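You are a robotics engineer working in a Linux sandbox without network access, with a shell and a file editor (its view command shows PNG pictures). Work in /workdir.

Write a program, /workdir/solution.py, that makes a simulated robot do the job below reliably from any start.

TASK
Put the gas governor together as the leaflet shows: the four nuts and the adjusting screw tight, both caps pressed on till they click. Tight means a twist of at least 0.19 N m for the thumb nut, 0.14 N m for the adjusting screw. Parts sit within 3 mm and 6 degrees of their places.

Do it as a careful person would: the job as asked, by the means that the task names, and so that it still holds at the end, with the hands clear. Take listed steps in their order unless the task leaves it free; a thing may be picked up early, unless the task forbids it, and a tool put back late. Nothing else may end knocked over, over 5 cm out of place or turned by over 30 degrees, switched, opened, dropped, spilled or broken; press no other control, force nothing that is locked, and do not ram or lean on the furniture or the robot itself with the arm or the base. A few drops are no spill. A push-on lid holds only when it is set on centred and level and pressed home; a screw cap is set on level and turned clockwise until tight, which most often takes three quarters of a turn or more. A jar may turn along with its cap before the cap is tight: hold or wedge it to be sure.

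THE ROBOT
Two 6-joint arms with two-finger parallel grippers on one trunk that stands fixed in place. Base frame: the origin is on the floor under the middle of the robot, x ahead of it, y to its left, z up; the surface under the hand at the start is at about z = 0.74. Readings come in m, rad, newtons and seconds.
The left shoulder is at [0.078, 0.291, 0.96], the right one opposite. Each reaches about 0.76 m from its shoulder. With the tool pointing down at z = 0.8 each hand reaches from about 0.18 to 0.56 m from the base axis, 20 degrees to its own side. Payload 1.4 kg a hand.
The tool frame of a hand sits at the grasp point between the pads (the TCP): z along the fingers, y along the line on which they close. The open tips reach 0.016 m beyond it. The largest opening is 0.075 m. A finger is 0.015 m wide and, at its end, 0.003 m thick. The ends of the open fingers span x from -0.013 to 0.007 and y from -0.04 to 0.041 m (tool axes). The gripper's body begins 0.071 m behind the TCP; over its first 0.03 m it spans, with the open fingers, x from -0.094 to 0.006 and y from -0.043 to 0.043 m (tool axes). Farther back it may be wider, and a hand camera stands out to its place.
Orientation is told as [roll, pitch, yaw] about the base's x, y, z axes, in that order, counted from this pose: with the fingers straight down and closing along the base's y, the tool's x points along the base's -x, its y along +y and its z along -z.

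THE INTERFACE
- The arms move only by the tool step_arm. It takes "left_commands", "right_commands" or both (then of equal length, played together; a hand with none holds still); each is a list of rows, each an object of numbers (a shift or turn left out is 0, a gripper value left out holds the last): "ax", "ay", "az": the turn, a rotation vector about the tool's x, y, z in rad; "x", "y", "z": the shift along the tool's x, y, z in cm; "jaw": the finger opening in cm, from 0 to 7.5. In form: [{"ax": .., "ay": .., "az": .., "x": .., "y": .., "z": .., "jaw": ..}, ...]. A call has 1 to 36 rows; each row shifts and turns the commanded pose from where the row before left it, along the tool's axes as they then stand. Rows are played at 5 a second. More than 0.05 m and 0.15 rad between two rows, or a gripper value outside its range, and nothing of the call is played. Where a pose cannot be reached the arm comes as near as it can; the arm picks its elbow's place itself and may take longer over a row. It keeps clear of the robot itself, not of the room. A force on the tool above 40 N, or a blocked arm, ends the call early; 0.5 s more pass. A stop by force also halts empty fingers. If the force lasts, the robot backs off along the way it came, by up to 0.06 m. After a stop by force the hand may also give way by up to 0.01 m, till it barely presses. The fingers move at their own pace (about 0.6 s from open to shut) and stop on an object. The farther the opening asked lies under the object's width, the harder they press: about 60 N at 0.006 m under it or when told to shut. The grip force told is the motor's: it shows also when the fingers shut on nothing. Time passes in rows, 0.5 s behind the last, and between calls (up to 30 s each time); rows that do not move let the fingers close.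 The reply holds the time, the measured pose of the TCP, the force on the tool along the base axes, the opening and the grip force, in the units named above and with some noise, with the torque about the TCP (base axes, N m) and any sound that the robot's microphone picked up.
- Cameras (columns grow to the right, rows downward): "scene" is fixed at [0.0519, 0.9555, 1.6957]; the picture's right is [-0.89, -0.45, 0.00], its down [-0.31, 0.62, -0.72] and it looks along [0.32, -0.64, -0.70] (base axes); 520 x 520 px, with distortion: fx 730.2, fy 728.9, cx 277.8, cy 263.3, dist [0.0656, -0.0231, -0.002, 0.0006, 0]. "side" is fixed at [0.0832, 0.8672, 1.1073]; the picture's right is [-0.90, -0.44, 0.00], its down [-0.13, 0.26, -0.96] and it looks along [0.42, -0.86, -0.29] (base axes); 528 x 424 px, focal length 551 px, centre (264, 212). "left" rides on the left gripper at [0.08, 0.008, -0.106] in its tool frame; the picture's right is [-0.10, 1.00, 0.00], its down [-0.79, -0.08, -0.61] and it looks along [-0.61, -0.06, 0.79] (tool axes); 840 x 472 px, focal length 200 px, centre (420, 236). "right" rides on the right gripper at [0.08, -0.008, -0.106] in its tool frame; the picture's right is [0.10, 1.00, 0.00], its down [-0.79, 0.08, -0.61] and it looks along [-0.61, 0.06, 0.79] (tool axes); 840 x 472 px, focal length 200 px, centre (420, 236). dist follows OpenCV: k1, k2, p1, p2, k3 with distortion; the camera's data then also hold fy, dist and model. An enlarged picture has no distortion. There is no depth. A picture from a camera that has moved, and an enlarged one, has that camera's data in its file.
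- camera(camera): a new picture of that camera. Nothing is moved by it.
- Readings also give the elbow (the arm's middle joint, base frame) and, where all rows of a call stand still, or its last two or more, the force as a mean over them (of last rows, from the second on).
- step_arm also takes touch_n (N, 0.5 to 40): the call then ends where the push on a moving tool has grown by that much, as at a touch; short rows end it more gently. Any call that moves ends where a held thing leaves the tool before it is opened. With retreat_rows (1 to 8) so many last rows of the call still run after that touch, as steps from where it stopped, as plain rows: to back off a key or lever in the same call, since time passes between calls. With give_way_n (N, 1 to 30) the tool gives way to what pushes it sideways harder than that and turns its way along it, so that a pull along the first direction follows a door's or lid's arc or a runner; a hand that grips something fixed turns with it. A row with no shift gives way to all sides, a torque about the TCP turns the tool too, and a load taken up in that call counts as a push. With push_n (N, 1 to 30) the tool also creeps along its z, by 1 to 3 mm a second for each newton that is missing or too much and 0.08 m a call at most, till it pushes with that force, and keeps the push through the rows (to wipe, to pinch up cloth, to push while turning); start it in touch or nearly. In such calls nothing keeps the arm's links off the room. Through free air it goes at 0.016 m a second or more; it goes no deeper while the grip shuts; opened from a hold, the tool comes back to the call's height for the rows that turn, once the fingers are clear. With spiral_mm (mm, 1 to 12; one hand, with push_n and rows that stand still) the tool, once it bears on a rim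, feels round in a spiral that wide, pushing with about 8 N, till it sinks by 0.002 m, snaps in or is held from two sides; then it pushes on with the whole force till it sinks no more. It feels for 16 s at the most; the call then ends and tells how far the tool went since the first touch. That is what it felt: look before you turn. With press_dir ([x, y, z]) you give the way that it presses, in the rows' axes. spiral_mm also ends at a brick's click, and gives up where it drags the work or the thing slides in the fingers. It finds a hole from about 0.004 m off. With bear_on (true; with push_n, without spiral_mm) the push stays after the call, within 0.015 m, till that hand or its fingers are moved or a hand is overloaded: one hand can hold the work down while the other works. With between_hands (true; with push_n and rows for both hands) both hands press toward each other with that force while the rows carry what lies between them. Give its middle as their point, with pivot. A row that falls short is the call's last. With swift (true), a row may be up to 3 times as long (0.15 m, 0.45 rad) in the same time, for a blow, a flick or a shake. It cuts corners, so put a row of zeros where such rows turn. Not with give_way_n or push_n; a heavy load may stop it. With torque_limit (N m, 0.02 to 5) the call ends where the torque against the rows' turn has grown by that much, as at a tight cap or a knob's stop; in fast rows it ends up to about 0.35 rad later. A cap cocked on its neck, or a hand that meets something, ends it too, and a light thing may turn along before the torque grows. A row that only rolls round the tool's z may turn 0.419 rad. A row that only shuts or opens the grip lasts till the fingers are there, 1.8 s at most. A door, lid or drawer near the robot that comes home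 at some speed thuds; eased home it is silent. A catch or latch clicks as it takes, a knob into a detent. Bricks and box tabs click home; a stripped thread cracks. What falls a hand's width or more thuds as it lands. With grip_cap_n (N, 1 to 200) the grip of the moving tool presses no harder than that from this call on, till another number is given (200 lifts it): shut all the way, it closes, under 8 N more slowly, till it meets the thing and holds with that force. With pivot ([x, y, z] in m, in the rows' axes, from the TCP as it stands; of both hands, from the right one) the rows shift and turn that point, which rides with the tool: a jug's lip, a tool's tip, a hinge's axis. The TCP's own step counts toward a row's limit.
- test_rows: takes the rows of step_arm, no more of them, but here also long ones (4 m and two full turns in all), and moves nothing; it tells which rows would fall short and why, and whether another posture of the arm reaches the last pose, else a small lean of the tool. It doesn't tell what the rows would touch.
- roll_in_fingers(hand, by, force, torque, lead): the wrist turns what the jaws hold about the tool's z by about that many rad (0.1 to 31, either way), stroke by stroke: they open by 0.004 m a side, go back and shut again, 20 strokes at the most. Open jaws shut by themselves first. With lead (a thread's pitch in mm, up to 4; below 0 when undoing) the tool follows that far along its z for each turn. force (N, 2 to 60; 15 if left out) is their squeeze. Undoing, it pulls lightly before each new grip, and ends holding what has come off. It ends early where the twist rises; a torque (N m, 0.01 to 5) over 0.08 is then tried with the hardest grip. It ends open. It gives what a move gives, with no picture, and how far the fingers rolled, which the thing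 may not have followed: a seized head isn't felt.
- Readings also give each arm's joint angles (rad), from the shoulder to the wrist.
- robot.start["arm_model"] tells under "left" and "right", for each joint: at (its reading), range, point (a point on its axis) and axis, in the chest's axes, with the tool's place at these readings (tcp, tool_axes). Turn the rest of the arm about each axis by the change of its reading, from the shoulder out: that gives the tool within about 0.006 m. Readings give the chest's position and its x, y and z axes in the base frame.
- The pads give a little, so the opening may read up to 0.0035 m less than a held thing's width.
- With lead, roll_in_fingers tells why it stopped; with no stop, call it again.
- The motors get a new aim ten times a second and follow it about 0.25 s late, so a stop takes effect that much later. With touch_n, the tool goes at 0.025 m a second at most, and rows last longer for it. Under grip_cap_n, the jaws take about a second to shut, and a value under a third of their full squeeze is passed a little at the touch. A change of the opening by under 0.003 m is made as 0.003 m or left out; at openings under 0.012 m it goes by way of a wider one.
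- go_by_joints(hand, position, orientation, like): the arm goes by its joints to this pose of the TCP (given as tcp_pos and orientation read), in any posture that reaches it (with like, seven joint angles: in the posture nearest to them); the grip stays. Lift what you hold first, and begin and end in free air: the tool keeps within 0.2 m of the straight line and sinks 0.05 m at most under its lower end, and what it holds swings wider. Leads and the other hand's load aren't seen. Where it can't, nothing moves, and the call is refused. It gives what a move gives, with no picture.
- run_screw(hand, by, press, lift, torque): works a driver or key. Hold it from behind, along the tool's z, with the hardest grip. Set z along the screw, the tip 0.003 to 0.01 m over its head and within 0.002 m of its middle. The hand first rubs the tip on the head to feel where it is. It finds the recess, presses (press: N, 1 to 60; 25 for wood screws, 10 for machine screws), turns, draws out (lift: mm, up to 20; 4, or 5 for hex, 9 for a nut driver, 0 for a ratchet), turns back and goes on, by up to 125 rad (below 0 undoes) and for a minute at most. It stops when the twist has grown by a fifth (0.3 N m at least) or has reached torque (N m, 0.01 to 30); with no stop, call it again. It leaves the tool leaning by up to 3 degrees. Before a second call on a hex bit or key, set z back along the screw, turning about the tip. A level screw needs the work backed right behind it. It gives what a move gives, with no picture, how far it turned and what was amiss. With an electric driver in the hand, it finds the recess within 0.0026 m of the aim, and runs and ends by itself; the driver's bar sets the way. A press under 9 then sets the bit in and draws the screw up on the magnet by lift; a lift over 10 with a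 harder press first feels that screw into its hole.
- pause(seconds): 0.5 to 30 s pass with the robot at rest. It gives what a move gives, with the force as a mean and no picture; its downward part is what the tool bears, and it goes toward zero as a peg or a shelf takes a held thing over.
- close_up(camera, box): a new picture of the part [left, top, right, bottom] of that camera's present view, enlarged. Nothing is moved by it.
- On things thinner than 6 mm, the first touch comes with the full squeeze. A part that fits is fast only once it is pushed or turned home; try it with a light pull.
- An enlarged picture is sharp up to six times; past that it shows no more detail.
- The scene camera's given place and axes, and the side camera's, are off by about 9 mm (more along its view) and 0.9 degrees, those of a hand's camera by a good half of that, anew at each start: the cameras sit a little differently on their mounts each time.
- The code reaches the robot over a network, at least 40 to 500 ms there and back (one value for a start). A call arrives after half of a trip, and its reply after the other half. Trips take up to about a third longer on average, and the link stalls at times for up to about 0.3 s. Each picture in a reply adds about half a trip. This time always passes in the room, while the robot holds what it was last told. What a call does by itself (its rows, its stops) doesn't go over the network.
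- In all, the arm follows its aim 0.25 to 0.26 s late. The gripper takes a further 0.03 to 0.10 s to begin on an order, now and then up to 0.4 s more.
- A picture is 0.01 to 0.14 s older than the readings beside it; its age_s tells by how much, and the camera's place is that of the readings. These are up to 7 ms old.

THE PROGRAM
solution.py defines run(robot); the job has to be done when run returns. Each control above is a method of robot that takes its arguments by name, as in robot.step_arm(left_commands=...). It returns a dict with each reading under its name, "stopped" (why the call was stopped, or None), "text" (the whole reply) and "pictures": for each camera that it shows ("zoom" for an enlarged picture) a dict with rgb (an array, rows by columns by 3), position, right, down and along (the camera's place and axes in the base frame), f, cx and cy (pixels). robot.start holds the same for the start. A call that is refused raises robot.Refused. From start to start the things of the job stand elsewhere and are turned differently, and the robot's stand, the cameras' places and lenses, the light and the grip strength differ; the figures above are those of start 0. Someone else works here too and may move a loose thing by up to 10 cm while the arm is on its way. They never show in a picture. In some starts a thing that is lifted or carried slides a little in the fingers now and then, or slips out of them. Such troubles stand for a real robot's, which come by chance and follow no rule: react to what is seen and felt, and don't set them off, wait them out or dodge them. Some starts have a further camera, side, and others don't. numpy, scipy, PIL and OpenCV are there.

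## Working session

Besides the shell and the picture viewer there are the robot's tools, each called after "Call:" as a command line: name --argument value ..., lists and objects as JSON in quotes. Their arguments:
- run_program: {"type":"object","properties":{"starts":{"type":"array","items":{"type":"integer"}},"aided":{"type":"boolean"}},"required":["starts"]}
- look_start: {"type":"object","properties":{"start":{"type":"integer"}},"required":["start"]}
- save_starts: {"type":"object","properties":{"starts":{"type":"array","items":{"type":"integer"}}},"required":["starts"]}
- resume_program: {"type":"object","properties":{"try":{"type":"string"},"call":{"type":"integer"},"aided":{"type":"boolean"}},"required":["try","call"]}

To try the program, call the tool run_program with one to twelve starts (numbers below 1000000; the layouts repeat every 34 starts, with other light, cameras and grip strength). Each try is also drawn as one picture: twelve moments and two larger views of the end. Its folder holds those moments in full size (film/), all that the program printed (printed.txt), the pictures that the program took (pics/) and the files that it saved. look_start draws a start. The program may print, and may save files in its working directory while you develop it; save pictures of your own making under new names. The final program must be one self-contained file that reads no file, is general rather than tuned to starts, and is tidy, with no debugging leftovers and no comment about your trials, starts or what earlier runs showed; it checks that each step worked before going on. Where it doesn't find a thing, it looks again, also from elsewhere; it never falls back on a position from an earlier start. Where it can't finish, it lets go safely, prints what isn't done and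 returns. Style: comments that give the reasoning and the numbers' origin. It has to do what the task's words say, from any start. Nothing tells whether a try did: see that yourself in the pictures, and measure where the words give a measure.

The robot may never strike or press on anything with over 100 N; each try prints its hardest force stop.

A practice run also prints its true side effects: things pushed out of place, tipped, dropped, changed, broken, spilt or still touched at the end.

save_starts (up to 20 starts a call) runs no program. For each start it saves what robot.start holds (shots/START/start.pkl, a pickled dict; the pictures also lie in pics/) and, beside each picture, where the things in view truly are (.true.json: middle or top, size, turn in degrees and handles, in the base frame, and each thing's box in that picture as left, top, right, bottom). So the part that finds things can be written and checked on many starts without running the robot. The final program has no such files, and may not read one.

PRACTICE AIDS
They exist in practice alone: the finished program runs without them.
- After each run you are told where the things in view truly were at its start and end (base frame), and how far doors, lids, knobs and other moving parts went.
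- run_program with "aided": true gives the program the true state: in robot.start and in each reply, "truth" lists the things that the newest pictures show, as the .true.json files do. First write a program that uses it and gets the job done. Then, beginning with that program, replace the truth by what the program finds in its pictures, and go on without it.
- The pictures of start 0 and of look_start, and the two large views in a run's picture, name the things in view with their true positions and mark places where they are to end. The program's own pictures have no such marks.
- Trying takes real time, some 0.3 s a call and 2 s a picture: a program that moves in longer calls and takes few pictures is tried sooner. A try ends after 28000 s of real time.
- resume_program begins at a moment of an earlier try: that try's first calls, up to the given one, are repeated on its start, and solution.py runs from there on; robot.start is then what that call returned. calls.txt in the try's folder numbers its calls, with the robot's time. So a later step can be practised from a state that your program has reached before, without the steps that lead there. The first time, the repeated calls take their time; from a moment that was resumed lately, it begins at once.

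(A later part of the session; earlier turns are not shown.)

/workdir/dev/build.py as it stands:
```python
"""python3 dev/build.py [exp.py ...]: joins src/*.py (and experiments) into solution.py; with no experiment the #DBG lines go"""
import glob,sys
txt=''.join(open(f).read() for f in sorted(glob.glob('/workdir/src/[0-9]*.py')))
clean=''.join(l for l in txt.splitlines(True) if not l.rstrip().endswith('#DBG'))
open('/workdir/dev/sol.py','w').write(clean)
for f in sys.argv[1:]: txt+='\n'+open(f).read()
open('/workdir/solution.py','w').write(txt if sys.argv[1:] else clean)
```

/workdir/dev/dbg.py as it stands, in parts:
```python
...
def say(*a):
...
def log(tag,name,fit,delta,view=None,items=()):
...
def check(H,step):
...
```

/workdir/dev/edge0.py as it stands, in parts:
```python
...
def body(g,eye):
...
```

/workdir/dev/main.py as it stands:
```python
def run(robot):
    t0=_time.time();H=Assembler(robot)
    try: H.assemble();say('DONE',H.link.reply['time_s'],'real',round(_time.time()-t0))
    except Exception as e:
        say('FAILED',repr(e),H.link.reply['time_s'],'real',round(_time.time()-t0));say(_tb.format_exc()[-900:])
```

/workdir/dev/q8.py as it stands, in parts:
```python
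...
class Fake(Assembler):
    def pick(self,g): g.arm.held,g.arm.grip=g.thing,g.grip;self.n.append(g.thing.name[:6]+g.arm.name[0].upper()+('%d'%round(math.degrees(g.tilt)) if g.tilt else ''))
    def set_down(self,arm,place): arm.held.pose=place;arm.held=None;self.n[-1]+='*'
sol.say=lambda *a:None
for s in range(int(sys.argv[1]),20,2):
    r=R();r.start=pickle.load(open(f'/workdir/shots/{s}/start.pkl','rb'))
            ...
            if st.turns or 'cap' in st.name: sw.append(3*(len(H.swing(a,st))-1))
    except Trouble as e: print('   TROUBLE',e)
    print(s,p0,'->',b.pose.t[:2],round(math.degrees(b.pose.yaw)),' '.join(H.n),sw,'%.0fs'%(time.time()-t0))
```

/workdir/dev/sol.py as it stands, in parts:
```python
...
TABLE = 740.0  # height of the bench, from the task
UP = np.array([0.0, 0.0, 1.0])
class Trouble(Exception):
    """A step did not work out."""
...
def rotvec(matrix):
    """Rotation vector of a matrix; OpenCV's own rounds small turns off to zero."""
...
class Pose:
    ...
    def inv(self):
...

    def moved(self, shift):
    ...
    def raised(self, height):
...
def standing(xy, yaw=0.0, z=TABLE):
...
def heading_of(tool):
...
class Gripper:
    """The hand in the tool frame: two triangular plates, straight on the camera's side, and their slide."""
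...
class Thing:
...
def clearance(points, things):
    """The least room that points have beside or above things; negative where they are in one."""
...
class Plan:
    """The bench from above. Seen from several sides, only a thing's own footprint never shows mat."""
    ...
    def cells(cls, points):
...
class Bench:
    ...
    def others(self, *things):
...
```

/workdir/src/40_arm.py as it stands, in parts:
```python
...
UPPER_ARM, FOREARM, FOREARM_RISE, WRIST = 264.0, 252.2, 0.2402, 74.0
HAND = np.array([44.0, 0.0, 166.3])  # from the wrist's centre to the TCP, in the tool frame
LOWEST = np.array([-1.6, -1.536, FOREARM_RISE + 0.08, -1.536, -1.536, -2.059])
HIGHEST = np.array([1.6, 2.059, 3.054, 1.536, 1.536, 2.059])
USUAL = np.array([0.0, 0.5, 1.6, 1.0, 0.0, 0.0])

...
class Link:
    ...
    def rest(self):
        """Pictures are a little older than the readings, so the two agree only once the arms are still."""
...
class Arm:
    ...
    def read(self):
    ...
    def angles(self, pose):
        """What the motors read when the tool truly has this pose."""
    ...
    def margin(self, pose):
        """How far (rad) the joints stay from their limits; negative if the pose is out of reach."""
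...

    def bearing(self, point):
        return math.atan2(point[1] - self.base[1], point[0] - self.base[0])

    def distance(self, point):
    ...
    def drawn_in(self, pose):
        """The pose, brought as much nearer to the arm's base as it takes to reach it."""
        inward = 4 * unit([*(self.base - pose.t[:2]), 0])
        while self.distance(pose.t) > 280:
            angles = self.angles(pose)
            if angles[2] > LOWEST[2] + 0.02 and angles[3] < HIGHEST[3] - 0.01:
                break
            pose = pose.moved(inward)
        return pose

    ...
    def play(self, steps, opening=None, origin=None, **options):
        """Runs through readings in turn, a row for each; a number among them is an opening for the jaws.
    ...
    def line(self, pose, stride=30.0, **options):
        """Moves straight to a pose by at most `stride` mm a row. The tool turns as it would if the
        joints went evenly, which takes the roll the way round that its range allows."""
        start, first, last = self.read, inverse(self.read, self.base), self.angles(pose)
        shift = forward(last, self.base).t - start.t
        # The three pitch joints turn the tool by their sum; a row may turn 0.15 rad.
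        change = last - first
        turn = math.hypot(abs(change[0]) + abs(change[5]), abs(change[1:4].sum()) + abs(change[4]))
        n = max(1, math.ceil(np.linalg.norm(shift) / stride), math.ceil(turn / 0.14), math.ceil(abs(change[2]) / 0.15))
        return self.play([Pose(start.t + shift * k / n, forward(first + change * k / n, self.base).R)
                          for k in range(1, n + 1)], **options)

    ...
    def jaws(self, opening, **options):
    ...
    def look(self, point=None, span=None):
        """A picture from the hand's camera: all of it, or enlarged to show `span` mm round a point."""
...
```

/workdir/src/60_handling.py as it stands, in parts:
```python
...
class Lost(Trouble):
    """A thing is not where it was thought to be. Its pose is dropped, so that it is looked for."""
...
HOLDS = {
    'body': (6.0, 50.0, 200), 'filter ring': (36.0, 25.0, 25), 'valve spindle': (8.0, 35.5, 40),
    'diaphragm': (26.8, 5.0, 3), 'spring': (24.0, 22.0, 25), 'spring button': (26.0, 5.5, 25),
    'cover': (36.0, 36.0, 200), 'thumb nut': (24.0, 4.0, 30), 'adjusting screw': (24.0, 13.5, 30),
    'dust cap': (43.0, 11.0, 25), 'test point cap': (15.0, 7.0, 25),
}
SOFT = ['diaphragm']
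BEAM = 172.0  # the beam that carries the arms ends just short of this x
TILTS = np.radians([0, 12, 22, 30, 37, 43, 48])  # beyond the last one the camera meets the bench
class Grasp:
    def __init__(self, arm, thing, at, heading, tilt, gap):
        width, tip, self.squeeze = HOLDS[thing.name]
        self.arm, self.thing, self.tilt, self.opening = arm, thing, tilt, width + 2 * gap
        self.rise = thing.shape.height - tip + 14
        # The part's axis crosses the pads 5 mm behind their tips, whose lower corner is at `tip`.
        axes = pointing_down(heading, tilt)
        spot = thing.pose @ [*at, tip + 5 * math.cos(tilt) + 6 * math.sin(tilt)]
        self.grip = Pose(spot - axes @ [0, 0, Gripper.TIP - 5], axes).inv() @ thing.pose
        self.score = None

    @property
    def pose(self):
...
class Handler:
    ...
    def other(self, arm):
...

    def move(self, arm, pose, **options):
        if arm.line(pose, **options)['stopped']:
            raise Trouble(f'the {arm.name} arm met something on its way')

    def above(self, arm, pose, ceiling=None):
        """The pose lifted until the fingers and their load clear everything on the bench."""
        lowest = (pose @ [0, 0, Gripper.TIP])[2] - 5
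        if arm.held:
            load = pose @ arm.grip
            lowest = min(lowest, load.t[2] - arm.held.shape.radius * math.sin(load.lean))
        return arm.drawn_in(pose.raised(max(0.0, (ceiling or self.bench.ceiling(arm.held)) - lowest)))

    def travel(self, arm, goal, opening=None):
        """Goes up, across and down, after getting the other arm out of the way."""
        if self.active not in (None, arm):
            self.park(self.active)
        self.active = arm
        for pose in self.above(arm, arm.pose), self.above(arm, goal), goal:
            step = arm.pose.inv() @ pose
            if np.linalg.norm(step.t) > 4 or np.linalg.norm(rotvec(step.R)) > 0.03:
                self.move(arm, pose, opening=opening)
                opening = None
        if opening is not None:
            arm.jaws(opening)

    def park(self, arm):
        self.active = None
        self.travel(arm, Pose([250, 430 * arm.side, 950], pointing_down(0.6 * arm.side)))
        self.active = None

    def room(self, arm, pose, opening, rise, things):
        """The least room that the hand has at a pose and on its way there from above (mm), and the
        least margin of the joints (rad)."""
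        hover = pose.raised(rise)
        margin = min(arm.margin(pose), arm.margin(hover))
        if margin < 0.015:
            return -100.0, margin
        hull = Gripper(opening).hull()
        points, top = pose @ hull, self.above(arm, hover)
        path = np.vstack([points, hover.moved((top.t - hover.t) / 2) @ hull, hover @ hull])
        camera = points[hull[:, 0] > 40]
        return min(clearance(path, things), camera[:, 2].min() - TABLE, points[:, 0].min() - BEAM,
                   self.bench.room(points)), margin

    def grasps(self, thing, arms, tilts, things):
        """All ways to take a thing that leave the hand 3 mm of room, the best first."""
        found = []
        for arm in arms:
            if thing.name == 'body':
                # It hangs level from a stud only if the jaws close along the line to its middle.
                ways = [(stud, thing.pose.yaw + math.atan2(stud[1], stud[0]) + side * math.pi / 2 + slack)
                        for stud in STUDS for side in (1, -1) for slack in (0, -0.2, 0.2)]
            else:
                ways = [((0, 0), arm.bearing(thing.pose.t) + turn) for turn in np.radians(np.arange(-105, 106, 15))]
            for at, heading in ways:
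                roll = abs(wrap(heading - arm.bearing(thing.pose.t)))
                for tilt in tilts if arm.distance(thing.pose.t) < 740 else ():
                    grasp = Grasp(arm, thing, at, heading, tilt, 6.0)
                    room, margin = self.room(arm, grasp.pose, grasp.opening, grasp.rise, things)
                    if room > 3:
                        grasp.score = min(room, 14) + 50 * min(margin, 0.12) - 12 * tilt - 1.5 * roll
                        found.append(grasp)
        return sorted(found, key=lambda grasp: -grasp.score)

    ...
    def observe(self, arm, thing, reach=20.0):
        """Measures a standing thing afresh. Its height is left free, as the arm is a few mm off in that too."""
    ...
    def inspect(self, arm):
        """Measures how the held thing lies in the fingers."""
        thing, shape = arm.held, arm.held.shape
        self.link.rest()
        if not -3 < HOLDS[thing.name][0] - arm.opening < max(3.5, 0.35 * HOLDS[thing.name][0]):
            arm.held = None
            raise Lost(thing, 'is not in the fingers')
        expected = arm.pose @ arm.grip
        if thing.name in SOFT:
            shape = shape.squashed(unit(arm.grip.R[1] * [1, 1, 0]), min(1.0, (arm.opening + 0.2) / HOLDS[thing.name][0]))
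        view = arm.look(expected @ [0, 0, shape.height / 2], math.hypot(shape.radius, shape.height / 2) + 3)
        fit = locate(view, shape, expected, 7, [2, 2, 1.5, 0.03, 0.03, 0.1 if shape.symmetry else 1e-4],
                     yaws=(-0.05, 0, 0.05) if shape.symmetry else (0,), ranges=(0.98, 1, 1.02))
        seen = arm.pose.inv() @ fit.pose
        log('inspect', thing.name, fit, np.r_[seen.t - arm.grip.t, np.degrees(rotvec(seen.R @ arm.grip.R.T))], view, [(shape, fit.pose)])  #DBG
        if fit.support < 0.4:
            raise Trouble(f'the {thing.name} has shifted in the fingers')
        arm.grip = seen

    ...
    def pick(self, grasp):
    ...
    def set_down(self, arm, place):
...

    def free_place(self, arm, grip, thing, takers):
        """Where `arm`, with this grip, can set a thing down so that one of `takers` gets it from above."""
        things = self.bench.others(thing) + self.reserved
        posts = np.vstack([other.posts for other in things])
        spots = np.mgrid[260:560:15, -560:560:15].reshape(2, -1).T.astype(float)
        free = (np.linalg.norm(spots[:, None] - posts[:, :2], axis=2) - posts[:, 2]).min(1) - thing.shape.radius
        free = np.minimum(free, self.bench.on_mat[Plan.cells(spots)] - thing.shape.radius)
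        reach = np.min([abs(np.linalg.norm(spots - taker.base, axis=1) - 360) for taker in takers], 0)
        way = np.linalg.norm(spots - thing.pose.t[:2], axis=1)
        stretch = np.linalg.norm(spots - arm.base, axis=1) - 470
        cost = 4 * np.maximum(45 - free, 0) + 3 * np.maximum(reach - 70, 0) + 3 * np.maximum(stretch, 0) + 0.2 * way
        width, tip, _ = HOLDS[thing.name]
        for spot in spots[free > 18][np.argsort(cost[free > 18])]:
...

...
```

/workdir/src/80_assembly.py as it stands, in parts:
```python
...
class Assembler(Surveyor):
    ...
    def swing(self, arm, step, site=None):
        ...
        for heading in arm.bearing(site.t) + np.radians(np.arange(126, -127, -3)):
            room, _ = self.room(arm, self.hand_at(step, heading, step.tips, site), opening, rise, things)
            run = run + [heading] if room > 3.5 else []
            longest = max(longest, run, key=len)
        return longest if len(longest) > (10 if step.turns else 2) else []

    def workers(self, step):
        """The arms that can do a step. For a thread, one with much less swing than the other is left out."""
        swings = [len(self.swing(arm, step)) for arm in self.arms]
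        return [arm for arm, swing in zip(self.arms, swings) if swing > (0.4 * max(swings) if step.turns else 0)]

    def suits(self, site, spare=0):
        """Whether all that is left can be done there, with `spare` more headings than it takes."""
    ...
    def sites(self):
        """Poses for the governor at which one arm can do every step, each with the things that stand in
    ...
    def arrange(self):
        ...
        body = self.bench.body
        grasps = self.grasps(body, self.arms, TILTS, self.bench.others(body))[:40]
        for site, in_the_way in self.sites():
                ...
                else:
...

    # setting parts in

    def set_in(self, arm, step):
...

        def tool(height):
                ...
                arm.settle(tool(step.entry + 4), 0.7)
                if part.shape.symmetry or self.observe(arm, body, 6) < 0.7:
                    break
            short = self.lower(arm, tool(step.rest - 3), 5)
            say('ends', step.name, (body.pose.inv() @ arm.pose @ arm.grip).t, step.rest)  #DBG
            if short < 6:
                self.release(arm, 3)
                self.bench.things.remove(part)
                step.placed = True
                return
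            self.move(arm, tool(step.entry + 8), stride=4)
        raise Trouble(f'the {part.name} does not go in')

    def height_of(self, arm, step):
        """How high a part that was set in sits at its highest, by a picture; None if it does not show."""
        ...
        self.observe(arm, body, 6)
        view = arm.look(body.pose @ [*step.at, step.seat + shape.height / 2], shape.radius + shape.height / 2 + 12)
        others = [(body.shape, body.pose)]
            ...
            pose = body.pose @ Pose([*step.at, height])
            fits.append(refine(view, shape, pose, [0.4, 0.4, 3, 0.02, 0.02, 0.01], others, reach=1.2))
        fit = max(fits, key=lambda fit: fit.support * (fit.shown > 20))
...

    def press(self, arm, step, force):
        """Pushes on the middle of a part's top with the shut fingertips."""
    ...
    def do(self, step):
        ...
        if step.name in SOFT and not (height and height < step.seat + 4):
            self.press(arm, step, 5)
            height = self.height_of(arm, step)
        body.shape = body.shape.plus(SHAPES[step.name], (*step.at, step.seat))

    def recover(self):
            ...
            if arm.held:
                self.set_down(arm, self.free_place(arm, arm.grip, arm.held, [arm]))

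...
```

```bash
cd /workdir; python3 - <<'E'
def sub(f,a,b,n=1):
    s=open(f).read();assert s.count(a)>=1,(f,a);open(f,'w').write(s.replace(a,b,n))
def cut(f,a,b,new):
    s=open(f).read();i=s.index(a);j=s.index(b,i) if b else len(s);open(f,'w').write(s[:i]+new+s[j:])
f='src/40_arm.py'
sub(f,"LOWEST = np.array([-1.6, -1.536, FOREARM_RISE + 0.08,","LOWEST = np.array([-1.6, -1.536, FOREARM_RISE + 0.3,")
sub(f,"USUAL = np.array","BEND = 0.55  # with the elbow straighter than this, a mm of reach takes so much angle that the arm hunts\nUSUAL = np.array")
sub(f,'''    def bearing(self, point):''','''    def bend(self, pose):
        return self.angles(pose)[2] - FOREARM_RISE

    def bearing(self, point):''')
sub(f,"angles[2] > LOWEST[2] + 0.02 and angles[3] < HIGHEST[3] - 0.01","angles[2] > LOWEST[2] + 0.04 and angles[3] < HIGHEST[3] - 0.035")
sub(f,'''        n = max(1, math.ceil(np.linalg.norm(shift) / stride), math.ceil(turn / 0.14), math.ceil(abs(change[2]) / 0.15))
''','''        n = max(1, math.ceil(max(np.linalg.norm(shift), max(turn, abs(change[2])) * 30 / 0.14) / stride))
''')
f='src/60_handling.py'
sub(f,'''    def move(self, arm, pose, **options):
        if arm.line(pose, **options)['stopped']:
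            raise Trouble(f'the {arm.name} arm met something on its way')
''','''    def move(self, arm, pose, **options):
        if arm.held is self.bench.body:
            options.setdefault('stride', 9)  # any faster, and it swings round the stud that it hangs from
        if arm.line(pose, **options)['stopped']:
            self.feel(arm)
            raise Trouble(f'the {arm.name} arm met something on its way')

    def feel(self, arm):
        """Checks by the jaws' opening that a held thing is still between them."""
        self.link.rest()
        thing = arm.held
        if thing and not -3 < HOLDS[thing.name][0] - arm.opening < max(3.5, 0.35 * HOLDS[thing.name][0]):
            arm.held = None
            raise Lost(thing, 'is not in the fingers')
''')
sub(f,'''        self.link.rest()
        if not -3 < HOLDS[thing.name][0] - arm.opening < max(3.5, 0.35 * HOLDS[thing.name][0]):
            arm.held = None
            raise Lost(thing, 'is not in the fingers')
        expected''','''        self.feel(arm)
        expected''')
cut(f,"        for pose in self.above(arm, arm.pose), self.above(arm, goal), goal:","    def park",'''        for leg, pose in enumerate([self.above(arm, arm.pose), self.above(arm, goal), goal]):
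            step = arm.pose.inv() @ pose
            if np.linalg.norm(step.t) > 4 or np.linalg.norm(rotvec(step.R)) > 0.03:
                self.move(arm, pose, opening=opening if leg else None)
        if opening is not None and abs(arm.opening - opening) > 2:
            arm.jaws(opening)

''')
cut(f,"    def room(","    def grasps",'''    def room(self, arm, pose, opening, rise, things, bend=BEND):
        """The least room that the hand has at a pose and on its way there from above; negative if
        a joint comes within 2 degrees of its limit, or the elbow is bent by less than `bend`."""
        hover = pose.raised(rise)
        if min(arm.margin(pose), arm.margin(hover)) < 0.035 or min(arm.bend(pose), arm.bend(hover)) < bend:
            return -100.0
        hull = Gripper(opening).hull()
        points, top = pose @ hull, self.above(arm, hover)
        path = np.vstack([points, hover.moved((top.t - hover.t) / 2) @ hull, hover @ hull])
        camera = points[hull[:, 0] > 40]
        return min(clearance(path, things), camera[:, 2].min() - TABLE, points[:, 0].min() - BEAM,
                   self.bench.room(points))

''')
sub(f,"    def grasps(self, thing, arms, tilts, things):\n","    def grasps(self, thing, arms, tilts, things, bend=BEND):\n")
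sub(f,'''                    room, margin = self.room(arm, grasp.pose, grasp.opening, grasp.rise, things)
                    if room > 3:
                        grasp.score = min(room, 14) + 50 * min(margin, 0.12) - 12 * tilt - 1.5 * roll
''','''                    room = self.room(arm, grasp.pose, grasp.opening, grasp.rise, things, bend)
                    if room > 3:
                        grasp.score = (min(room, 14) + 40 * min(arm.margin(grasp.pose), 0.12)
                                       + 25 * min(arm.bend(grasp.pose), 0.8) - 12 * tilt - 1.5 * roll)
''')
cut(f,"    def free_place(","",'''    def free_place(self, arm, grip, thing, takers, strict):
        """Where `arm`, with this grip, can set a thing down: best, or if `strict` only, where one of
        `takers` gets it from above, which is 250 to 460 mm from its base. None if there is no place."""
        things = self.bench.others(thing) + self.reserved
        posts = np.vstack([other.posts for other in things] + [np.zeros(4)])
        spots = np.mgrid[245:640:15, -560:560:15].reshape(2, -1).T.astype(float)
        free = (np.linalg.norm(spots[:, None] - posts[:, :2], axis=2) - posts[:, 2]).min(1)
        free = np.minimum(free, self.bench.on_mat[Plan.cells(spots)]) - thing.shape.radius
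        reach = np.min([abs(np.linalg.norm(spots - taker.base, axis=1) - 355) for taker in takers], 0)
        stretch = np.linalg.norm(spots - arm.base, axis=1) - 450
        cost = (4 * np.maximum(45 - free, 0) + 3 * np.maximum(reach - 70, 0) + 3 * np.maximum(stretch, 0)
                + 0.2 * np.linalg.norm(spots - thing.pose.t[:2], axis=1))
        good = (free > 16) & (stretch < 170) & (reach < (105 if strict else 250))
        width, tip, _ = HOLDS[thing.name]
        for spot in spots[good][np.argsort(cost[good])][:250]:
            for turn in (0, 0.4, -0.4, 0.8, -0.8, 1.3, -1.3):
                place = standing(spot, arm.bearing(spot) + turn - heading_of(grip.inv()))
                if self.room(arm, place @ grip.inv(), width + 8, thing.shape.height - tip + 14, things) > 7:
                    return place
        return None

    def shift(self, thing, takers, strict):
        """Brings a thing to a free place, with the hand tilted if need be. Returns whether there was a way."""
        grasps = self.grasps(thing, self.arms, TILTS, self.bench.others(thing), 0.0)
        for grasp in sorted({(grasp.arm, grasp.tilt): grasp for grasp in reversed(grasps)}.values(),
                            key=lambda grasp: -grasp.score):
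            place = self.free_place(grasp.arm, grasp.grip, thing, takers, strict)
            if place:
                say('shift', thing.name, thing.pose.t[:2], place.t[:2], grasp.arm.name, round(math.degrees(grasp.tilt)))  #DBG
                self.pick(grasp)
                self.set_down(grasp.arm, place)
                return True
        return False

    def free(self, thing):
        """Moves a neighbour that keeps the hands from a thing. Returns whether there was one."""
        near = [other for other in self.bench.others(thing, self.bench.body)
                if np.linalg.norm(other.pose.t - thing.pose.t) < 160 + other.shape.radius]
        self.reserved.append(Thing('cover', thing.pose))
        try:
            return any(self.grasps(thing, self.arms, TILTS, self.bench.others(thing, other), 0.0)
                       and self.shift(other, self.arms, False) for other in near)
        finally:
            self.reserved.pop()

    def fetch(self, thing, takers):
        """Returns the one of `takers` that then holds the thing from straight above."""
        for _ in range(4):
            grasps = self.grasps(thing, takers, TILTS[:1], self.bench.others(thing))
            if grasps:
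                self.pick(grasps[0])
                return grasps[0].arm
            if not (self.shift(thing, takers, True) or self.shift(thing, takers, False) or self.free(thing)):
                break
        raise Trouble(f'the {thing.name} could not be brought within reach')
''')
f='src/80_assembly.py'
sub(f,"            room, _ = self.room(","            room = self.room(")
cut(f,"        grasps = self.grasps(body, self.arms","    # setting parts in",'''        grasps = self.grasps(body, self.arms, TILTS, self.bench.others(body), 0.0)[:40]
        fast = []  # parts for which no other place was found
        for site, in_the_way in self.sites():
            things = self.bench.others(body, *in_the_way)
            grasp = next((grasp for grasp in grasps if not set(fast) & set(in_the_way)
                          and self.room(grasp.arm, site @ grasp.grip.inv(), 14, grasp.rise, things) > 7), None)
            if grasp and self.suits(site, 4):
                say('site', site.t, round(math.degrees(site.yaw)), grasp.arm.name, round(math.degrees(grasp.tilt)), [t.name for t in in_the_way])  #DBG
                if not in_the_way:
                    self.reserved = []
                    self.pick(grasp)
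                    return self.set_down(grasp.arm, site)
                self.reserved = [Thing('body', site)]
                if self.shift(in_the_way[0], [min(self.arms, key=lambda arm: arm.distance(site.t))], False):
                    return
                fast.append(in_the_way[0])
        self.reserved = []
        if not (self.shift(body, self.arms, True) or self.free(body)):
            raise Trouble('the body cannot be brought to a place where the hands can work on it')

''')
sub(f,'''            say('ends', step.name, (body.pose.inv() @ arm.pose @ arm.grip).t, step.rest)  #DBG
''','''            say('ends', step.name, (body.pose.inv() @ arm.pose @ arm.grip).t, step.rest)  #DBG
            if short > 6 and part.name not in SOFT:
                # The fits leave half a mm of play, and the arm comes to rest up to twice that off.
                arm.play([arm.read] * 36, push_n=6, spiral_mm=3, press_dir=[float(v) for v in -UP @ arm.read.R])
                short = arm.pose.t[2] - tool(step.rest - 3).t[2]
                say('spiral', step.name, (body.pose.inv() @ arm.pose @ arm.grip).t, step.rest)  #DBG
''')
sub(f,"        self.observe(arm, body, 6)\n        view = arm.look(body.pose @ [*step.at, step.seat","        view = arm.look(body.pose @ [*step.at, step.seat")
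sub(f,"[0.4, 0.4, 3, 0.02, 0.02, 0.01]","[0.6, 0.6, 3, 0.05, 0.05, 0.02]")
sub(f,'''            self.press(arm, step, 5)
            height = self.height_of(arm, step)
''','''            self.press(arm, step, 5)
            height = self.height_of(arm, step)
            check(self, step)  #DBG
''')
sub(f,'''                self.set_down(arm, self.free_place(arm, arm.grip, arm.held, [arm]))''','''                self.set_down(arm, self.free_place(arm, arm.grip, arm.held, [arm], False) or arm.held.pose)''')
E
python3 dev/build.py dev/dbg.py dev/main.py; cd dev; python3 q8.py 0 > /tmp/a 2>&1 & python3 q8.py 1 > /tmp/b 2>&1; wait; cat /tmp/a /tmp/b | cut -c1-170
```

```text
0 [500. 113.] -> [360. 280.] 86 bodyL* coverR* thumb L30* thumb L37* thumb R12* dust cR* [57, 132, 57, 132, 246, 36, 246] 3s
2 [487. 187.] -> [312.  52.] -90 filterL* bodyL* coverL22* [132, 60, 102, 60, 240, 36, 240] 6s
4 [441. 260.] -> [441. 260.] -91 valve L22* coverL30* thumb R* thumb L30* thumb R22* adjustR37* [135, 54, 135, 63, 240, 36, 240] 2s
6 [506. 139.] -> [312.  52.] 0 bodyL* thumb L22* thumb L37* adjustR48* test pL48* [102, 60, 60, 132, 240, 36, 240] 5s
8 [400. 416.] -> [396. 412.] 18 bodyL* diaphrL30* coverR* thumb L30* dust cR* [132, 57, 57, 132, 240, 36, 240] 4s
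10 [503.  26.] -> [336.  16.] 0 thumb R* bodyL* springL30* thumb R* [102, 105, 108, 99, 240, 36, 240] 5s
12 [656.  26.] -> [360.  -8.] 0 coverR* thumb L* bodyL48* valve L22* thumb R30* adjustR43* test pR48* dust cR30* [102, 105, 102, 105, 240, 27, 240] 7s
14 [602. 126.] -> [336. -32.] 0 diaphrR* bodyL37* springR22* coverR22* thumb R48* thumb R48* [135, 108, 102, 105, 240, 12, 240] 7s
16 [575. -30.] -> [312.  52.] 0 diaphrR* bodyR* springL43* springL30* thumb R* thumb R* adjustR30* [102, 60, 60, 93, 240, 36, 240] 6s
18 [513. 154.] -> [312.  52.] -90 thumb L* bodyL* thumb L30* thumb R30* [132, 60, 102, 60, 240, 36, 240] 5s
1 [393. 178.] -> [393. 178.] 1 coverR22* thumb L30* dust cL43* [126, 78, 36, 132, 240, 36, 240] 2s
3 [286. 168.] -> [336. 172.] -25 bodyL* dust cR* [132, 57, 57, 132, 246, 36, 246] 5s
5 [550. -53.] -> [312. -44.] 90 thumb R* thumb R* bodyR22* diaphrL22* thumb R* thumb R30* test pL* [60, 102, 60, 132, 240, 36, 240] 7s
7 [400. 222.] -> [400. 222.] 82 filterR* coverR* thumb L22* thumb R* thumb R12* thumb R12* dust cR* [54, 135, 63, 135, 240, 36, 240] 3s
9 [471. 348.] -> [312.  52.] -90 diaphrR* bodyL* filterL30* springL30* springL30* thumb R22* [93, 60, 102, 60, 240, 36, 240] 6s
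   TROUBLE the thumb nut could not be brought within reach
11 [ 538. -130.] -> [324.  -8.] 90 thumb R* bodyR* thumb R* thumb R* thumb R* thumb R* [105, 99] 5s
13 [478. 166.] -> [432. 196.] -16 bodyL* coverR22* adjustL37* dust cR12* [132, 57, 57, 132, 240, 36, 240] 4s
15 [ 541. -294.] -> [360.  -8.] 0 coverR22* thumb L* bodyR* springL22* test pL12* dust cR30* [102, 105, 102, 105, 240, 27, 240] 7s
17 [533.  63.] -> [360.  -8.] 0 springL* thumb L* bodyL* filterR22* valve L22* springL22* thumb R* thumb R22* test pL* [102, 105, 102, 105, 240, 27, 240] 7s
19 [498. -71.] -> [360.  -8.] 0 thumb R* bodyR* valve R22* springL30* thumb R* thumb R30* test pL12* [102, 105, 102, 105, 240, 27, 240] 6s
```

```bash
cd /workdir/dev; sed -e 's/range(int(sys.argv\[1\]),20,2)/[int(sys.argv[1])]/' -e "s/    except Trouble as e: print('   TROUBLE',e)/    except Trouble as e: print('   TROUBLE',e,[(t.name,t.pose.t[:2]) for t in H.bench.things],[a.name for a in arms],st.at)/" -e "s/arm.held=None;self.n\[-1\]+='\*'/arm.held=None;self.n[-1]+='*%s'%place.t[:2]/" q8.py > q9.py; python3 q9.py 11
```

```text
   TROUBLE the thumb nut could not be brought within reach [('body', array([324.,  -8.])), ('thumb nut', array([ 571., -437.])), ('thumb nut', array([245.,  85.])), ('adjusting screw', array([ 633., -289.])), ('dust cap', array([570.,  31.])), ('test point cap', array([434., -13.]))] ['left'] (-39.0, 39.0)
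11 [ 538. -130.] -> [324.  -8.] 90 thumb R*[245.  85.] bodyR*[324.  -8.] thumb R*[245.  85.] thumb R*[245.  85.] thumb R*[245.  85.] thumb R*[245.  85.] [105, 99] 5s
```

```bash
cd /workdir; python3 - <<'E'
def sub(f,a,b,n=1):
    s=open(f).read();assert s.count(a)>=1,(f,a);open(f,'w').write(s.replace(a,b,n))
f='src/60_handling.py'
sub(f,'''                    return place
        return None
''','''                    # The place is only known to some mm, so the taker needs room to spare.
                    if not strict or any(grasp.room > 8 for grasp in
                                         self.grasps(Thing(thing.name, place), takers, TILTS[:1], things, BEND + 0.15)):
                        return place
                    break
        return None
''')
sub(f,"(reach < (105 if strict else 250))","(reach < (125 if strict else 250))")
sub(f,"`takers` gets it from above, which is 250 to 460 mm from its base. None if there is no place.","`takers` gets it from above, some 350 mm from its base. None if there is no place.")
sub(f,"        self.score = None\n","        self.room = self.score = None\n")
sub(f,"                    room = self.room(arm, grasp.pose","                    room = grasp.room = self.room(arm, grasp.pose")
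f='src/80_assembly.py'
sub(f,"        return longest if len(longest) > (10 if step.turns else 2) else []","        return longest if len(longest) > (10 if step.turns else 2) else []")
sub(f,"if swing > (0.4 * max(swings) if step.turns else 0)]","if swing > (0.4 * max(swings) if any(step.at) else 0)]")
sub(f,"For a thread, one with much less swing than the other is left out.","Off the middle, one with much less room than the other is left out.")
E
python3 dev/build.py dev/dbg.py dev/main.py; cd dev; python3 q9.py 11; python3 q9.py 14
```

```text
11 [ 538. -130.] -> [324.  -8.] 90 thumb R*[245.  85.] bodyR*[324.  -8.] thumb R*[260. 100.] thumb R22*[ 470. -410.] adjustR30*[ 485. -305.] dust cL30*[425.  85.] [105, 99, 108, 132, 240, 36, 240] 6s
14 [602. 126.] -> [336. -32.] 0 diaphrR*[ 350. -380.] bodyL37*[336. -32.] springR22*[ 440. -110.] coverR22*[ 470. -155.] thumb R48*[ 440. -110.] thumb R48*[ 485. -290.] [135, 108, 102, 105, 240, 36, 240] 7s
```

Call:
run_program --starts '[3,10,12,14,7,17]' --aided true

```text
start 3: the program ran to its end; ended at 1622 s after 990 calls; force stops 0; side effects: gv body is still touched; picture: runs/029_start3/film.png
truly, at the start (base frame, m): governor body middle [0.286, 0.168, 0.775], turned -34.0 degrees; filter ring middle [0.269, 0.288, 0.756], turned -76.0 degrees; valve spindle middle [0.391, 0.477, 0.762], turned -64.0 degrees; diaphragm middle [0.535, 0.479, 0.75], turned -93.0 degrees; spring middle [0.409, 0.367, 0.759], turned 169.0 degrees; spring button middle [0.241, 0.422, 0.747], turned 63.0 degrees; governor cover middle [0.477, 0.014, 0.775], turned -76.0 degrees; thumb nut middle [0.348, -0.048, 0.746], turned -141.0 degrees; thumb nut middle [0.252, 0.028, 0.746], turned -143.0 degrees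; thumb nut middle [0.385, 0.019, 0.746], turned 170.0 degrees; thumb nut middle [0.516, 0.191, 0.746], turned 91.0 degrees; adjusting screw middle [0.288, -0.164, 0.752], turned -101.0 degrees; dust cap middle [0.461, -0.099, 0.753], turned -160.0 degrees; test point cap middle [0.465, 0.348, 0.749], turned 155.0 degrees; governor leaflet middle [0.697, 0.181, 0.873], turned -88.0 degrees
truly, at the end (base frame, m): governor body middle [0.306, 0.028, 0.781], turned 26.0 degrees; filter ring middle [0.306, 0.028, 0.774], turned 12.0 degrees; valve spindle middle [0.306, 0.028, 0.78], turned -67.0 degrees; diaphragm middle [0.304, 0.027, 0.802], turned -64.0 degrees; spring middle [0.302, 0.027, 0.825], turned -178.0 degrees; spring button middle [0.299, 0.026, 0.846], turned 7.0 degrees; governor cover middle [0.301, 0.027, 0.829], turned 26.0 degrees; thumb nut middle [0.354, -0.05, 0.746], turned -141.0 degrees; thumb nut middle [0.321, 0.079, 0.81], turned -9.0 degrees; thumb nut middle [0.286, -0.025, 0.803], turned 140.0 degrees; thumb nut middle [0.516, 0.191, 0.746], turned 91.0 degrees; adjusting screw middle [0.288, -0.164, 0.752], turned -101.0 degrees; dust cap middle [0.461, -0.099, 0.753], turned -160.0 degrees; test point cap middle [0.465, 0.348, 0.749], turned 155.0 degrees; governor leaflet middle [0.697, 0.181, 0.873], turned -88.0 degrees; parts bin middle [0.72, -0.16, 0.8], turned -88.0 degrees

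start 10: the program ran to its end; ended at 1008 s after 782 calls; force stops 1, the hardest at 44 N; side effects: gv nut4 is still touched; gv cover is still touched; picture: runs/029_start10/film.png
truly, at the start (base frame, m): governor body middle [0.503, 0.026, 0.775], turned -94.0 degrees; filter ring middle [0.384, 0.135, 0.756], turned 174.0 degrees; valve spindle middle [0.533, 0.137, 0.762], turned -20.0 degrees; diaphragm middle [0.454, 0.332, 0.75], turned 36.0 degrees; spring middle [0.612, 0.24, 0.759], turned 48.0 degrees; spring button middle [0.282, 0.13, 0.747], turned 30.0 degrees; governor cover middle [0.535, -0.286, 0.775], turned -64.0 degrees; thumb nut middle [0.334, 0.031, 0.746], turned -120.0 degrees; thumb nut middle [0.563, -0.177, 0.746], turned 54.0 degrees; thumb nut middle [0.53, -0.104, 0.746], turned -147.0 degrees; thumb nut middle [0.391, -0.181, 0.746], turned 116.0 degrees; adjusting screw middle [0.309, -0.217, 0.752], turned -130.0 degrees; dust cap middle [0.41, -0.095, 0.753], turned 24.0 degrees; test point cap middle [0.56, 0.279, 0.749], turned -29.0 degrees; swirl disc middle [0.445, 0.67, 0.791], turned -90.0 degrees; swirl disc rest middle [0.445, 0.67, 0.745], turned -90.0 degrees
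truly, at the end (base frame, m): governor body middle [0.339, 0.029, 0.775], turned -29.0 degrees; filter ring middle [0.338, 0.029, 0.768], turned 125.0 degrees; valve spindle middle [0.338, 0.029, 0.774], turned 28.0 degrees; diaphragm middle [0.338, 0.029, 0.796], turned -29.0 degrees; spring middle [0.338, 0.028, 0.819], turned -28.0 degrees; spring button middle [0.338, 0.028, 0.841], turned 82.0 degrees; governor cover middle [0.338, 0.028, 0.824], turned -120.0 degrees; thumb nut middle [0.392, 0.044, 0.8], turned -29.0 degrees; thumb nut middle [0.563, -0.177, 0.746], turned 54.0 degrees; thumb nut middle [0.53, -0.104, 0.746], turned -147.0 degrees; thumb nut middle [0.274, 0.103, 0.798], turned 36.0 degrees; adjusting screw middle [0.309, -0.217, 0.752], turned -130.0 degrees; dust cap middle [0.41, -0.095, 0.753], turned 24.0 degrees; test point cap middle [0.56, 0.279, 0.749], turned -29.0 degrees

start 12: the program ran to its end; ended at 512 s after 332 calls; force stops 0; side effects: gv body is still touched; picture: runs/029_start12/film.png
truly, at the start (base frame, m): governor body middle [0.656, 0.026, 0.775], turned -71.0 degrees; filter ring middle [0.474, 0.124, 0.756], turned 72.0 degrees; valve spindle middle [0.577, 0.228, 0.762], turned -171.0 degrees; diaphragm middle [0.341, 0.329, 0.75], turned -129.0 degrees; spring middle [0.338, 0.103, 0.759], turned -164.0 degrees; spring button middle [0.515, 0.297, 0.747], turned -172.0 degrees; governor cover middle [0.405, -0.046, 0.775], turned 111.0 degrees; thumb nut middle [0.45, 0.265, 0.746], turned -46.0 degrees; thumb nut middle [0.303, 0.037, 0.746], turned -55.0 degrees; thumb nut middle [0.484, -0.14, 0.746], turned -119.0 degrees; thumb nut middle [0.575, -0.071, 0.746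], turned -49.0 degrees; adjusting screw middle [0.663, -0.168, 0.752], turned -19.0 degrees; dust cap middle [0.598, -0.145, 0.753], turned 148.0 degrees; test point cap middle [0.223, 0.21, 0.749], turned -58.0 degrees
truly, at the end (base frame, m): governor body middle [0.378, -0.1, 0.793], turned -178.0 degrees; filter ring middle [0.474, 0.124, 0.756], turned 72.0 degrees; valve spindle middle [0.577, 0.228, 0.762], turned -171.0 degrees; diaphragm middle [0.341, 0.329, 0.75], turned -129.0 degrees; spring middle [0.338, 0.103, 0.759], turned -164.0 degrees; spring button middle [0.515, 0.297, 0.747], turned -172.0 degrees; governor cover middle [0.598, -0.256, 0.775], turned 86.0 degrees; thumb nut middle [0.45, 0.265, 0.746], turned -46.0 degrees; thumb nut middle [0.262, 0.068, 0.746], turned -104.0 degrees; thumb nut middle [0.484, -0.14, 0.746], turned -119.0 degrees; thumb nut middle [0.575, -0.071, 0.746], turned -49.0 degrees; adjusting screw middle [0.663, -0.168, 0.752], turned -19.0 degrees; dust cap middle [0.598, -0.145, 0.753], turned 148.0 degrees; test point cap middle [0.223, 0.21, 0.749], turned -58.0 degrees

start 14: the program ran to its end; ended at 1004 s after 779 calls; force stops 0; side effects: none; picture: runs/029_start14/film.png
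truly, at the start (base frame, m): governor body middle [0.602, 0.126, 0.775], turned -39.0 degrees; filter ring middle [0.383, 0.338, 0.756], turned -31.0 degrees; valve spindle middle [0.499, 0.297, 0.762], turned 8.0 degrees; diaphragm middle [0.42, -0.057, 0.75], turned 17.0 degrees; spring middle [0.438, 0.185, 0.759], turned -165.0 degrees; spring button middle [0.532, -0.018, 0.747], turned -67.0 degrees; governor cover middle [0.575, -0.167, 0.775], turned -67.0 degrees; thumb nut middle [0.718, -0.31, 0.746], turned 104.0 degrees; thumb nut middle [0.442, 0.038, 0.746], turned 16.0 degrees; thumb nut middle [0.443, -0.292, 0.746], turned 98.0 degrees; thumb nut middle [0.661, -0.057, 0.746], turned 104.0 degrees; adjusting screw middle [0.382, -0.248, 0.752], turned -111.0 degrees; dust cap middle [0.555, -0.333, 0.753], turned -40.0 degrees; test point cap middle [0.341, 0.098, 0.749], turned 78.0 degrees; swirl disc middle [0.545, 0.62, 0.791], turned -90.0 degrees; swirl disc rest middle [0.545, 0.62, 0.745], turned -90.0 degrees
truly, at the end (base frame, m): governor body middle [0.397, 0.458, 0.775], turned 25.0 degrees; filter ring middle [0.396, 0.458, 0.768], turned 10.0 degrees; valve spindle middle [0.395, 0.458, 0.774], turned 61.0 degrees; diaphragm middle [0.398, 0.455, 0.808], turned -155.0 degrees; spring middle [0.439, 0.192, 0.759], turned -163.0 degrees; spring button middle [0.532, -0.018, 0.747], turned -67.0 degrees; governor cover middle [0.575, -0.167, 0.775], turned -67.0 degrees; thumb nut middle [0.718, -0.31, 0.746], turned 104.0 degrees; thumb nut middle [0.442, 0.038, 0.746], turned 16.0 degrees; thumb nut middle [0.443, -0.292, 0.746], turned 98.0 degrees; thumb nut middle [0.661, -0.057, 0.746], turned 104.0 degrees; adjusting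 screw middle [0.382, -0.248, 0.752], turned -111.0 degrees; dust cap middle [0.555, -0.333, 0.753], turned -40.0 degrees; test point cap middle [0.341, 0.098, 0.749], turned 78.0 degrees; swirl disc middle [0.545, 0.62, 0.791], turned -90.0 degrees; swirl disc rest middle [0.545, 0.62, 0.745], turned -90.0 degrees

start 7: the program ran to its end; ended at 2189 s after 1460 calls; force stops 0; side effects: none; picture: runs/029_start7/film.png
truly, at the start (base frame, m): governor body middle [0.4, 0.222, 0.775], turned 82.0 degrees; filter ring middle [0.421, -0.173, 0.756], turned -100.0 degrees; valve spindle middle [0.46, 0.065, 0.762], turned 25.0 degrees; diaphragm middle [0.563, 0.265, 0.75], turned -167.0 degrees; spring middle [0.282, 0.241, 0.759], turned -97.0 degrees; spring button middle [0.4, 0.076, 0.747], turned -71.0 degrees; governor cover middle [0.317, -0.317, 0.775], turned -168.0 degrees; thumb nut middle [0.455, -0.079, 0.746], turned 56.0 degrees; thumb nut middle [0.532, -0.154, 0.746], turned -5.0 degrees; thumb nut middle [0.529, 0.022, 0.746], turned 93.0 degrees; thumb nut middle [0.558, -0.328, 0.746], turned 78.0 degrees; adjusting screw middle [0.36, -0.049, 0.752], turned -90.0 degrees; dust cap middle [0.288, -0.169, 0.753], turned -107.0 degrees; test point cap middle [0.307, 0.344, 0.749], turned -157.0 degrees
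truly, at the end (base frame, m): governor body middle [0.394, 0.229, 0.775], turned 42.0 degrees; filter ring middle [0.394, 0.23, 0.768], turned -72.0 degrees; valve spindle middle [0.393, 0.23, 0.774], turned 88.0 degrees; diaphragm middle [0.393, 0.23, 0.796], turned 132.0 degrees; spring middle [0.394, 0.23, 0.819], turned -97.0 degrees; spring button middle [0.394, 0.23, 0.84], turned -87.0 degrees; governor cover middle [0.394, 0.229, 0.823], turned -139.0 degrees; thumb nut middle [0.391, 0.174, 0.8], turned -9.0 degrees; thumb nut middle [0.339, 0.232, 0.8], turned 162.0 degrees; thumb nut middle [0.397, 0.284, 0.8], turned 161.0 degrees; thumb nut middle [0.449, 0.226, 0.8], turned 176.0 degrees; adjusting screw middle [0.394, 0.229, 0.861], turned 1.0 degrees; dust cap middle [0.394, 0.229, 0.864], turned -79.0 degrees; test point cap middle [0.441, 0.272, 0.792], turned -126.0 degrees; swirl disc middle [0.445, 0.67, 0.791], turned -90.0 degrees; swirl disc rest middle [0.445, 0.67, 0.745], turned -90.0 degrees

start 17: the program ran to its end; ended at 355 s after 231 calls; force stops 0; side effects: gv body is still touched; picture: runs/029_start17/film.png
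truly, at the start (base frame, m): governor body middle [0.533, 0.063, 0.775], turned -85.0 degrees; filter ring middle [0.555, -0.126, 0.756], turned 29.0 degrees; valve spindle middle [0.578, 0.345, 0.762], turned -180.0 degrees; diaphragm middle [0.324, 0.138, 0.75], turned -65.0 degrees; spring middle [0.576, 0.201, 0.759], turned -127.0 degrees; spring button middle [0.429, -0.001, 0.747], turned -71.0 degrees; governor cover middle [0.499, -0.305, 0.775], turned -3.0 degrees; thumb nut middle [0.592, -0.336, 0.746], turned 178.0 degrees; thumb nut middle [0.261, -0.004, 0.746], turned 177.0 degrees; thumb nut middle [0.441, -0.103, 0.746], turned -54.0 degrees; thumb nut middle [0.432, -0.171, 0.746], turned 122.0 degrees; adjusting screw middle [0.361, -0.12, 0.752], turned -151.0 degrees; dust cap middle [0.312, -0.227, 0.753], turned 56.0 degrees; test point cap middle [0.345, 0.254, 0.749], turned -61.0 degrees
truly, at the end (base frame, m): governor body middle [0.432, 0.356, 0.786], turned 49.0 degrees; filter ring middle [0.555, -0.126, 0.756], turned 29.0 degrees; valve spindle middle [0.578, 0.345, 0.762], turned -180.0 degrees; diaphragm middle [0.324, 0.138, 0.75], turned -65.0 degrees; spring middle [0.576, 0.201, 0.759], turned -127.0 degrees; spring button middle [0.258, 0.06, 0.748], turned -15.0 degrees; governor cover middle [0.499, -0.305, 0.775], turned -3.0 degrees; thumb nut middle [0.592, -0.336, 0.746], turned 178.0 degrees; thumb nut middle [0.272, -0.105, 0.746], turned -174.0 degrees; thumb nut middle [0.441, -0.103, 0.746], turned -54.0 degrees; thumb nut middle [0.432, -0.171, 0.746], turned 122.0 degrees; adjusting screw middle [0.361, -0.12, 0.752], turned -151.0 degrees; dust cap middle [0.312, -0.227, 0.753], turned 56.0 degrees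; test point cap middle [0.345, 0.254, 0.749], turned -61.0 degrees; swirl disc middle [0.445, 0.67, 0.791], turned -90.0 degrees; governor leaflet middle [0.762, 0.104, 0.873], turned -87.0 degrees
```

```bash
cd /workdir; cat > tools/sum.sh <<'E'
#!/bin/bash
# usage: sum.sh RUN [pattern]
for d in runs/$1_start*; do echo "== $d"; grep -E "${2:-^(TROUBLE|FAILED|DONE|  STOP|spiral|twists)}" $d/log.txt | cut -c1-${3:-150}; done
E
chmod +x tools/sum.sh; tools/sum.sh 029
```

```text
== runs/029_start10
TROUBLE the spring has shifted in the fingers 432.2
spiral spring button [ 0.40  0.03 93.48] 93
twists [0.00 0.02 0.05 0.04 0.03 0.04 0.07 0.03 0.07 0.10 0.11 0.16 0.20 0.23 0.26 0.24 0.00]
TROUBLE the body is not where it was 780.1
twists [0.00 0.12 0.13 0.23 0.23 0.25 0.27 0.30]
TROUBLE the thumb nut or something near it stopped the fingers 922.0
TROUBLE the body is not where it was 999.9
  STOP t1007 stopped in row 5 (left hand): the force on the tool passed its limit at 44 N (the readings are from after the stop); the commanded pose i
FAILED Trouble('the left arm met something on its way') 1007.9 real 537
== runs/029_start12
TROUBLE the cover is not where it was 213.7
  STOP t381 stopped in row 6 (left hand): the held thing left the tool; the commanded pose is now the measured one
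TROUBLE the body is not in the fingers 381.9
TROUBLE the test point cap is not where it was 490.8
FAILED Trouble('the body has shifted in the fingers') 511.3 real 226
== runs/029_start14
TROUBLE the filter ring is not where it was 228.2
TROUBLE the body is not where it was 439.7
TROUBLE not found: body 637.0
TROUBLE not found: body 819.3
TROUBLE not found: body 1003.8
FAILED Trouble('not found: body') 1003.8 real 479
== runs/029_start17
TROUBLE the body has shifted in the fingers 334.5
FAILED Trouble('the body has shifted in the fingers') 354.4 real 163
== runs/029_start3
spiral spring button [ 1.07 -3.78 92.03] 93
  STOP t678 stopped in row 36 (left hand): it sank and bears again, or is held from two sides; the commanded pose is now the measured one
spiral cover [-4.74 -0.91 48.61] 48
TROUBLE the thumb nut is not where it was 694.5
twists [ 0.00 -0.01  0.00  0.00  0.10 -0.04  0.06  0.04  0.10  0.10  0.14  0.21  0.26  0.27  0.29  0.29]
TROUBLE the body is not where it was 982.9
twists [ 0.00  0.03  0.03  0.02 -0.02  0.04  0.00]
twists [0.00 0.02 0.05 0.01 0.04 0.01 0.00]
twists [0.00 0.01 0.04 0.02 0.05 0.03 0.00]
twists [0.00 0.05 0.06 0.06 0.06 0.11 0.00]
twists [0.00 0.10 0.16 0.27 0.26 0.25 0.00]
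TROUBLE the body is not where it was 1406.7
twists [0.00 0.09 0.23 0.27 0.23 0.27 0.00]
TROUBLE the body is not where it was 1506.6
TROUBLE the body has shifted in the fingers 1621.1
FAILED Trouble('the body has shifted in the fingers') 1621.1 real 881
== runs/029_start7
  STOP t587 stopped in row 36 (left hand): it sank and bears again, or is held from two sides; the commanded pose is now the measured one
spiral cover [-1.09  0.16 50.88] 48
twists [ 0.00  0.00  0.01  0.03 -0.01 -0.02  0.00  0.01  0.04  0.00]
twists [0.00 0.03 0.00 0.04 0.04 0.03 0.03 0.02 0.06 0.00]
twists [0.00 0.08 0.08 0.10 0.13 0.16 0.21 0.26 0.18 0.00]
twists [0.00 0.16 0.16 0.27 0.25 0.32]
TROUBLE the body is not where it was 991.2
twists [ 0.00  0.03  0.01 -0.04  0.03  0.01  0.02  0.02  0.03  0.11  0.11  0.11  0.15  0.17  0.22  0.22  0.00]
twists [0.00 0.32 0.36]
twists [0.00 0.02 0.04 0.01 0.02 0.02 0.00 0.01 0.01 0.00]
twists [ 0.00 -0.01  0.04 -0.01 -0.03 -0.02  0.00  0.03  0.01  0.00]
twists [0.00 0.00 0.04 0.02 0.02 0.03 0.05 0.12 0.13 0.00]
twists [0.00 0.23 0.28 0.30]
twists [0.00 0.01 0.05 0.03 0.05 0.04 0.04 0.04 0.02 0.05 0.04 0.07 0.09 0.17 0.22 0.30 0.00]
twists [0.00 0.23 0.26 0.28 0.26 0.15 0.15 0.28 0.31]
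TROUBLE the body is not where it was 1850.0
twists [0.00 0.13 0.18 0.24 0.27]
DONE 2188.5 real 1260
```

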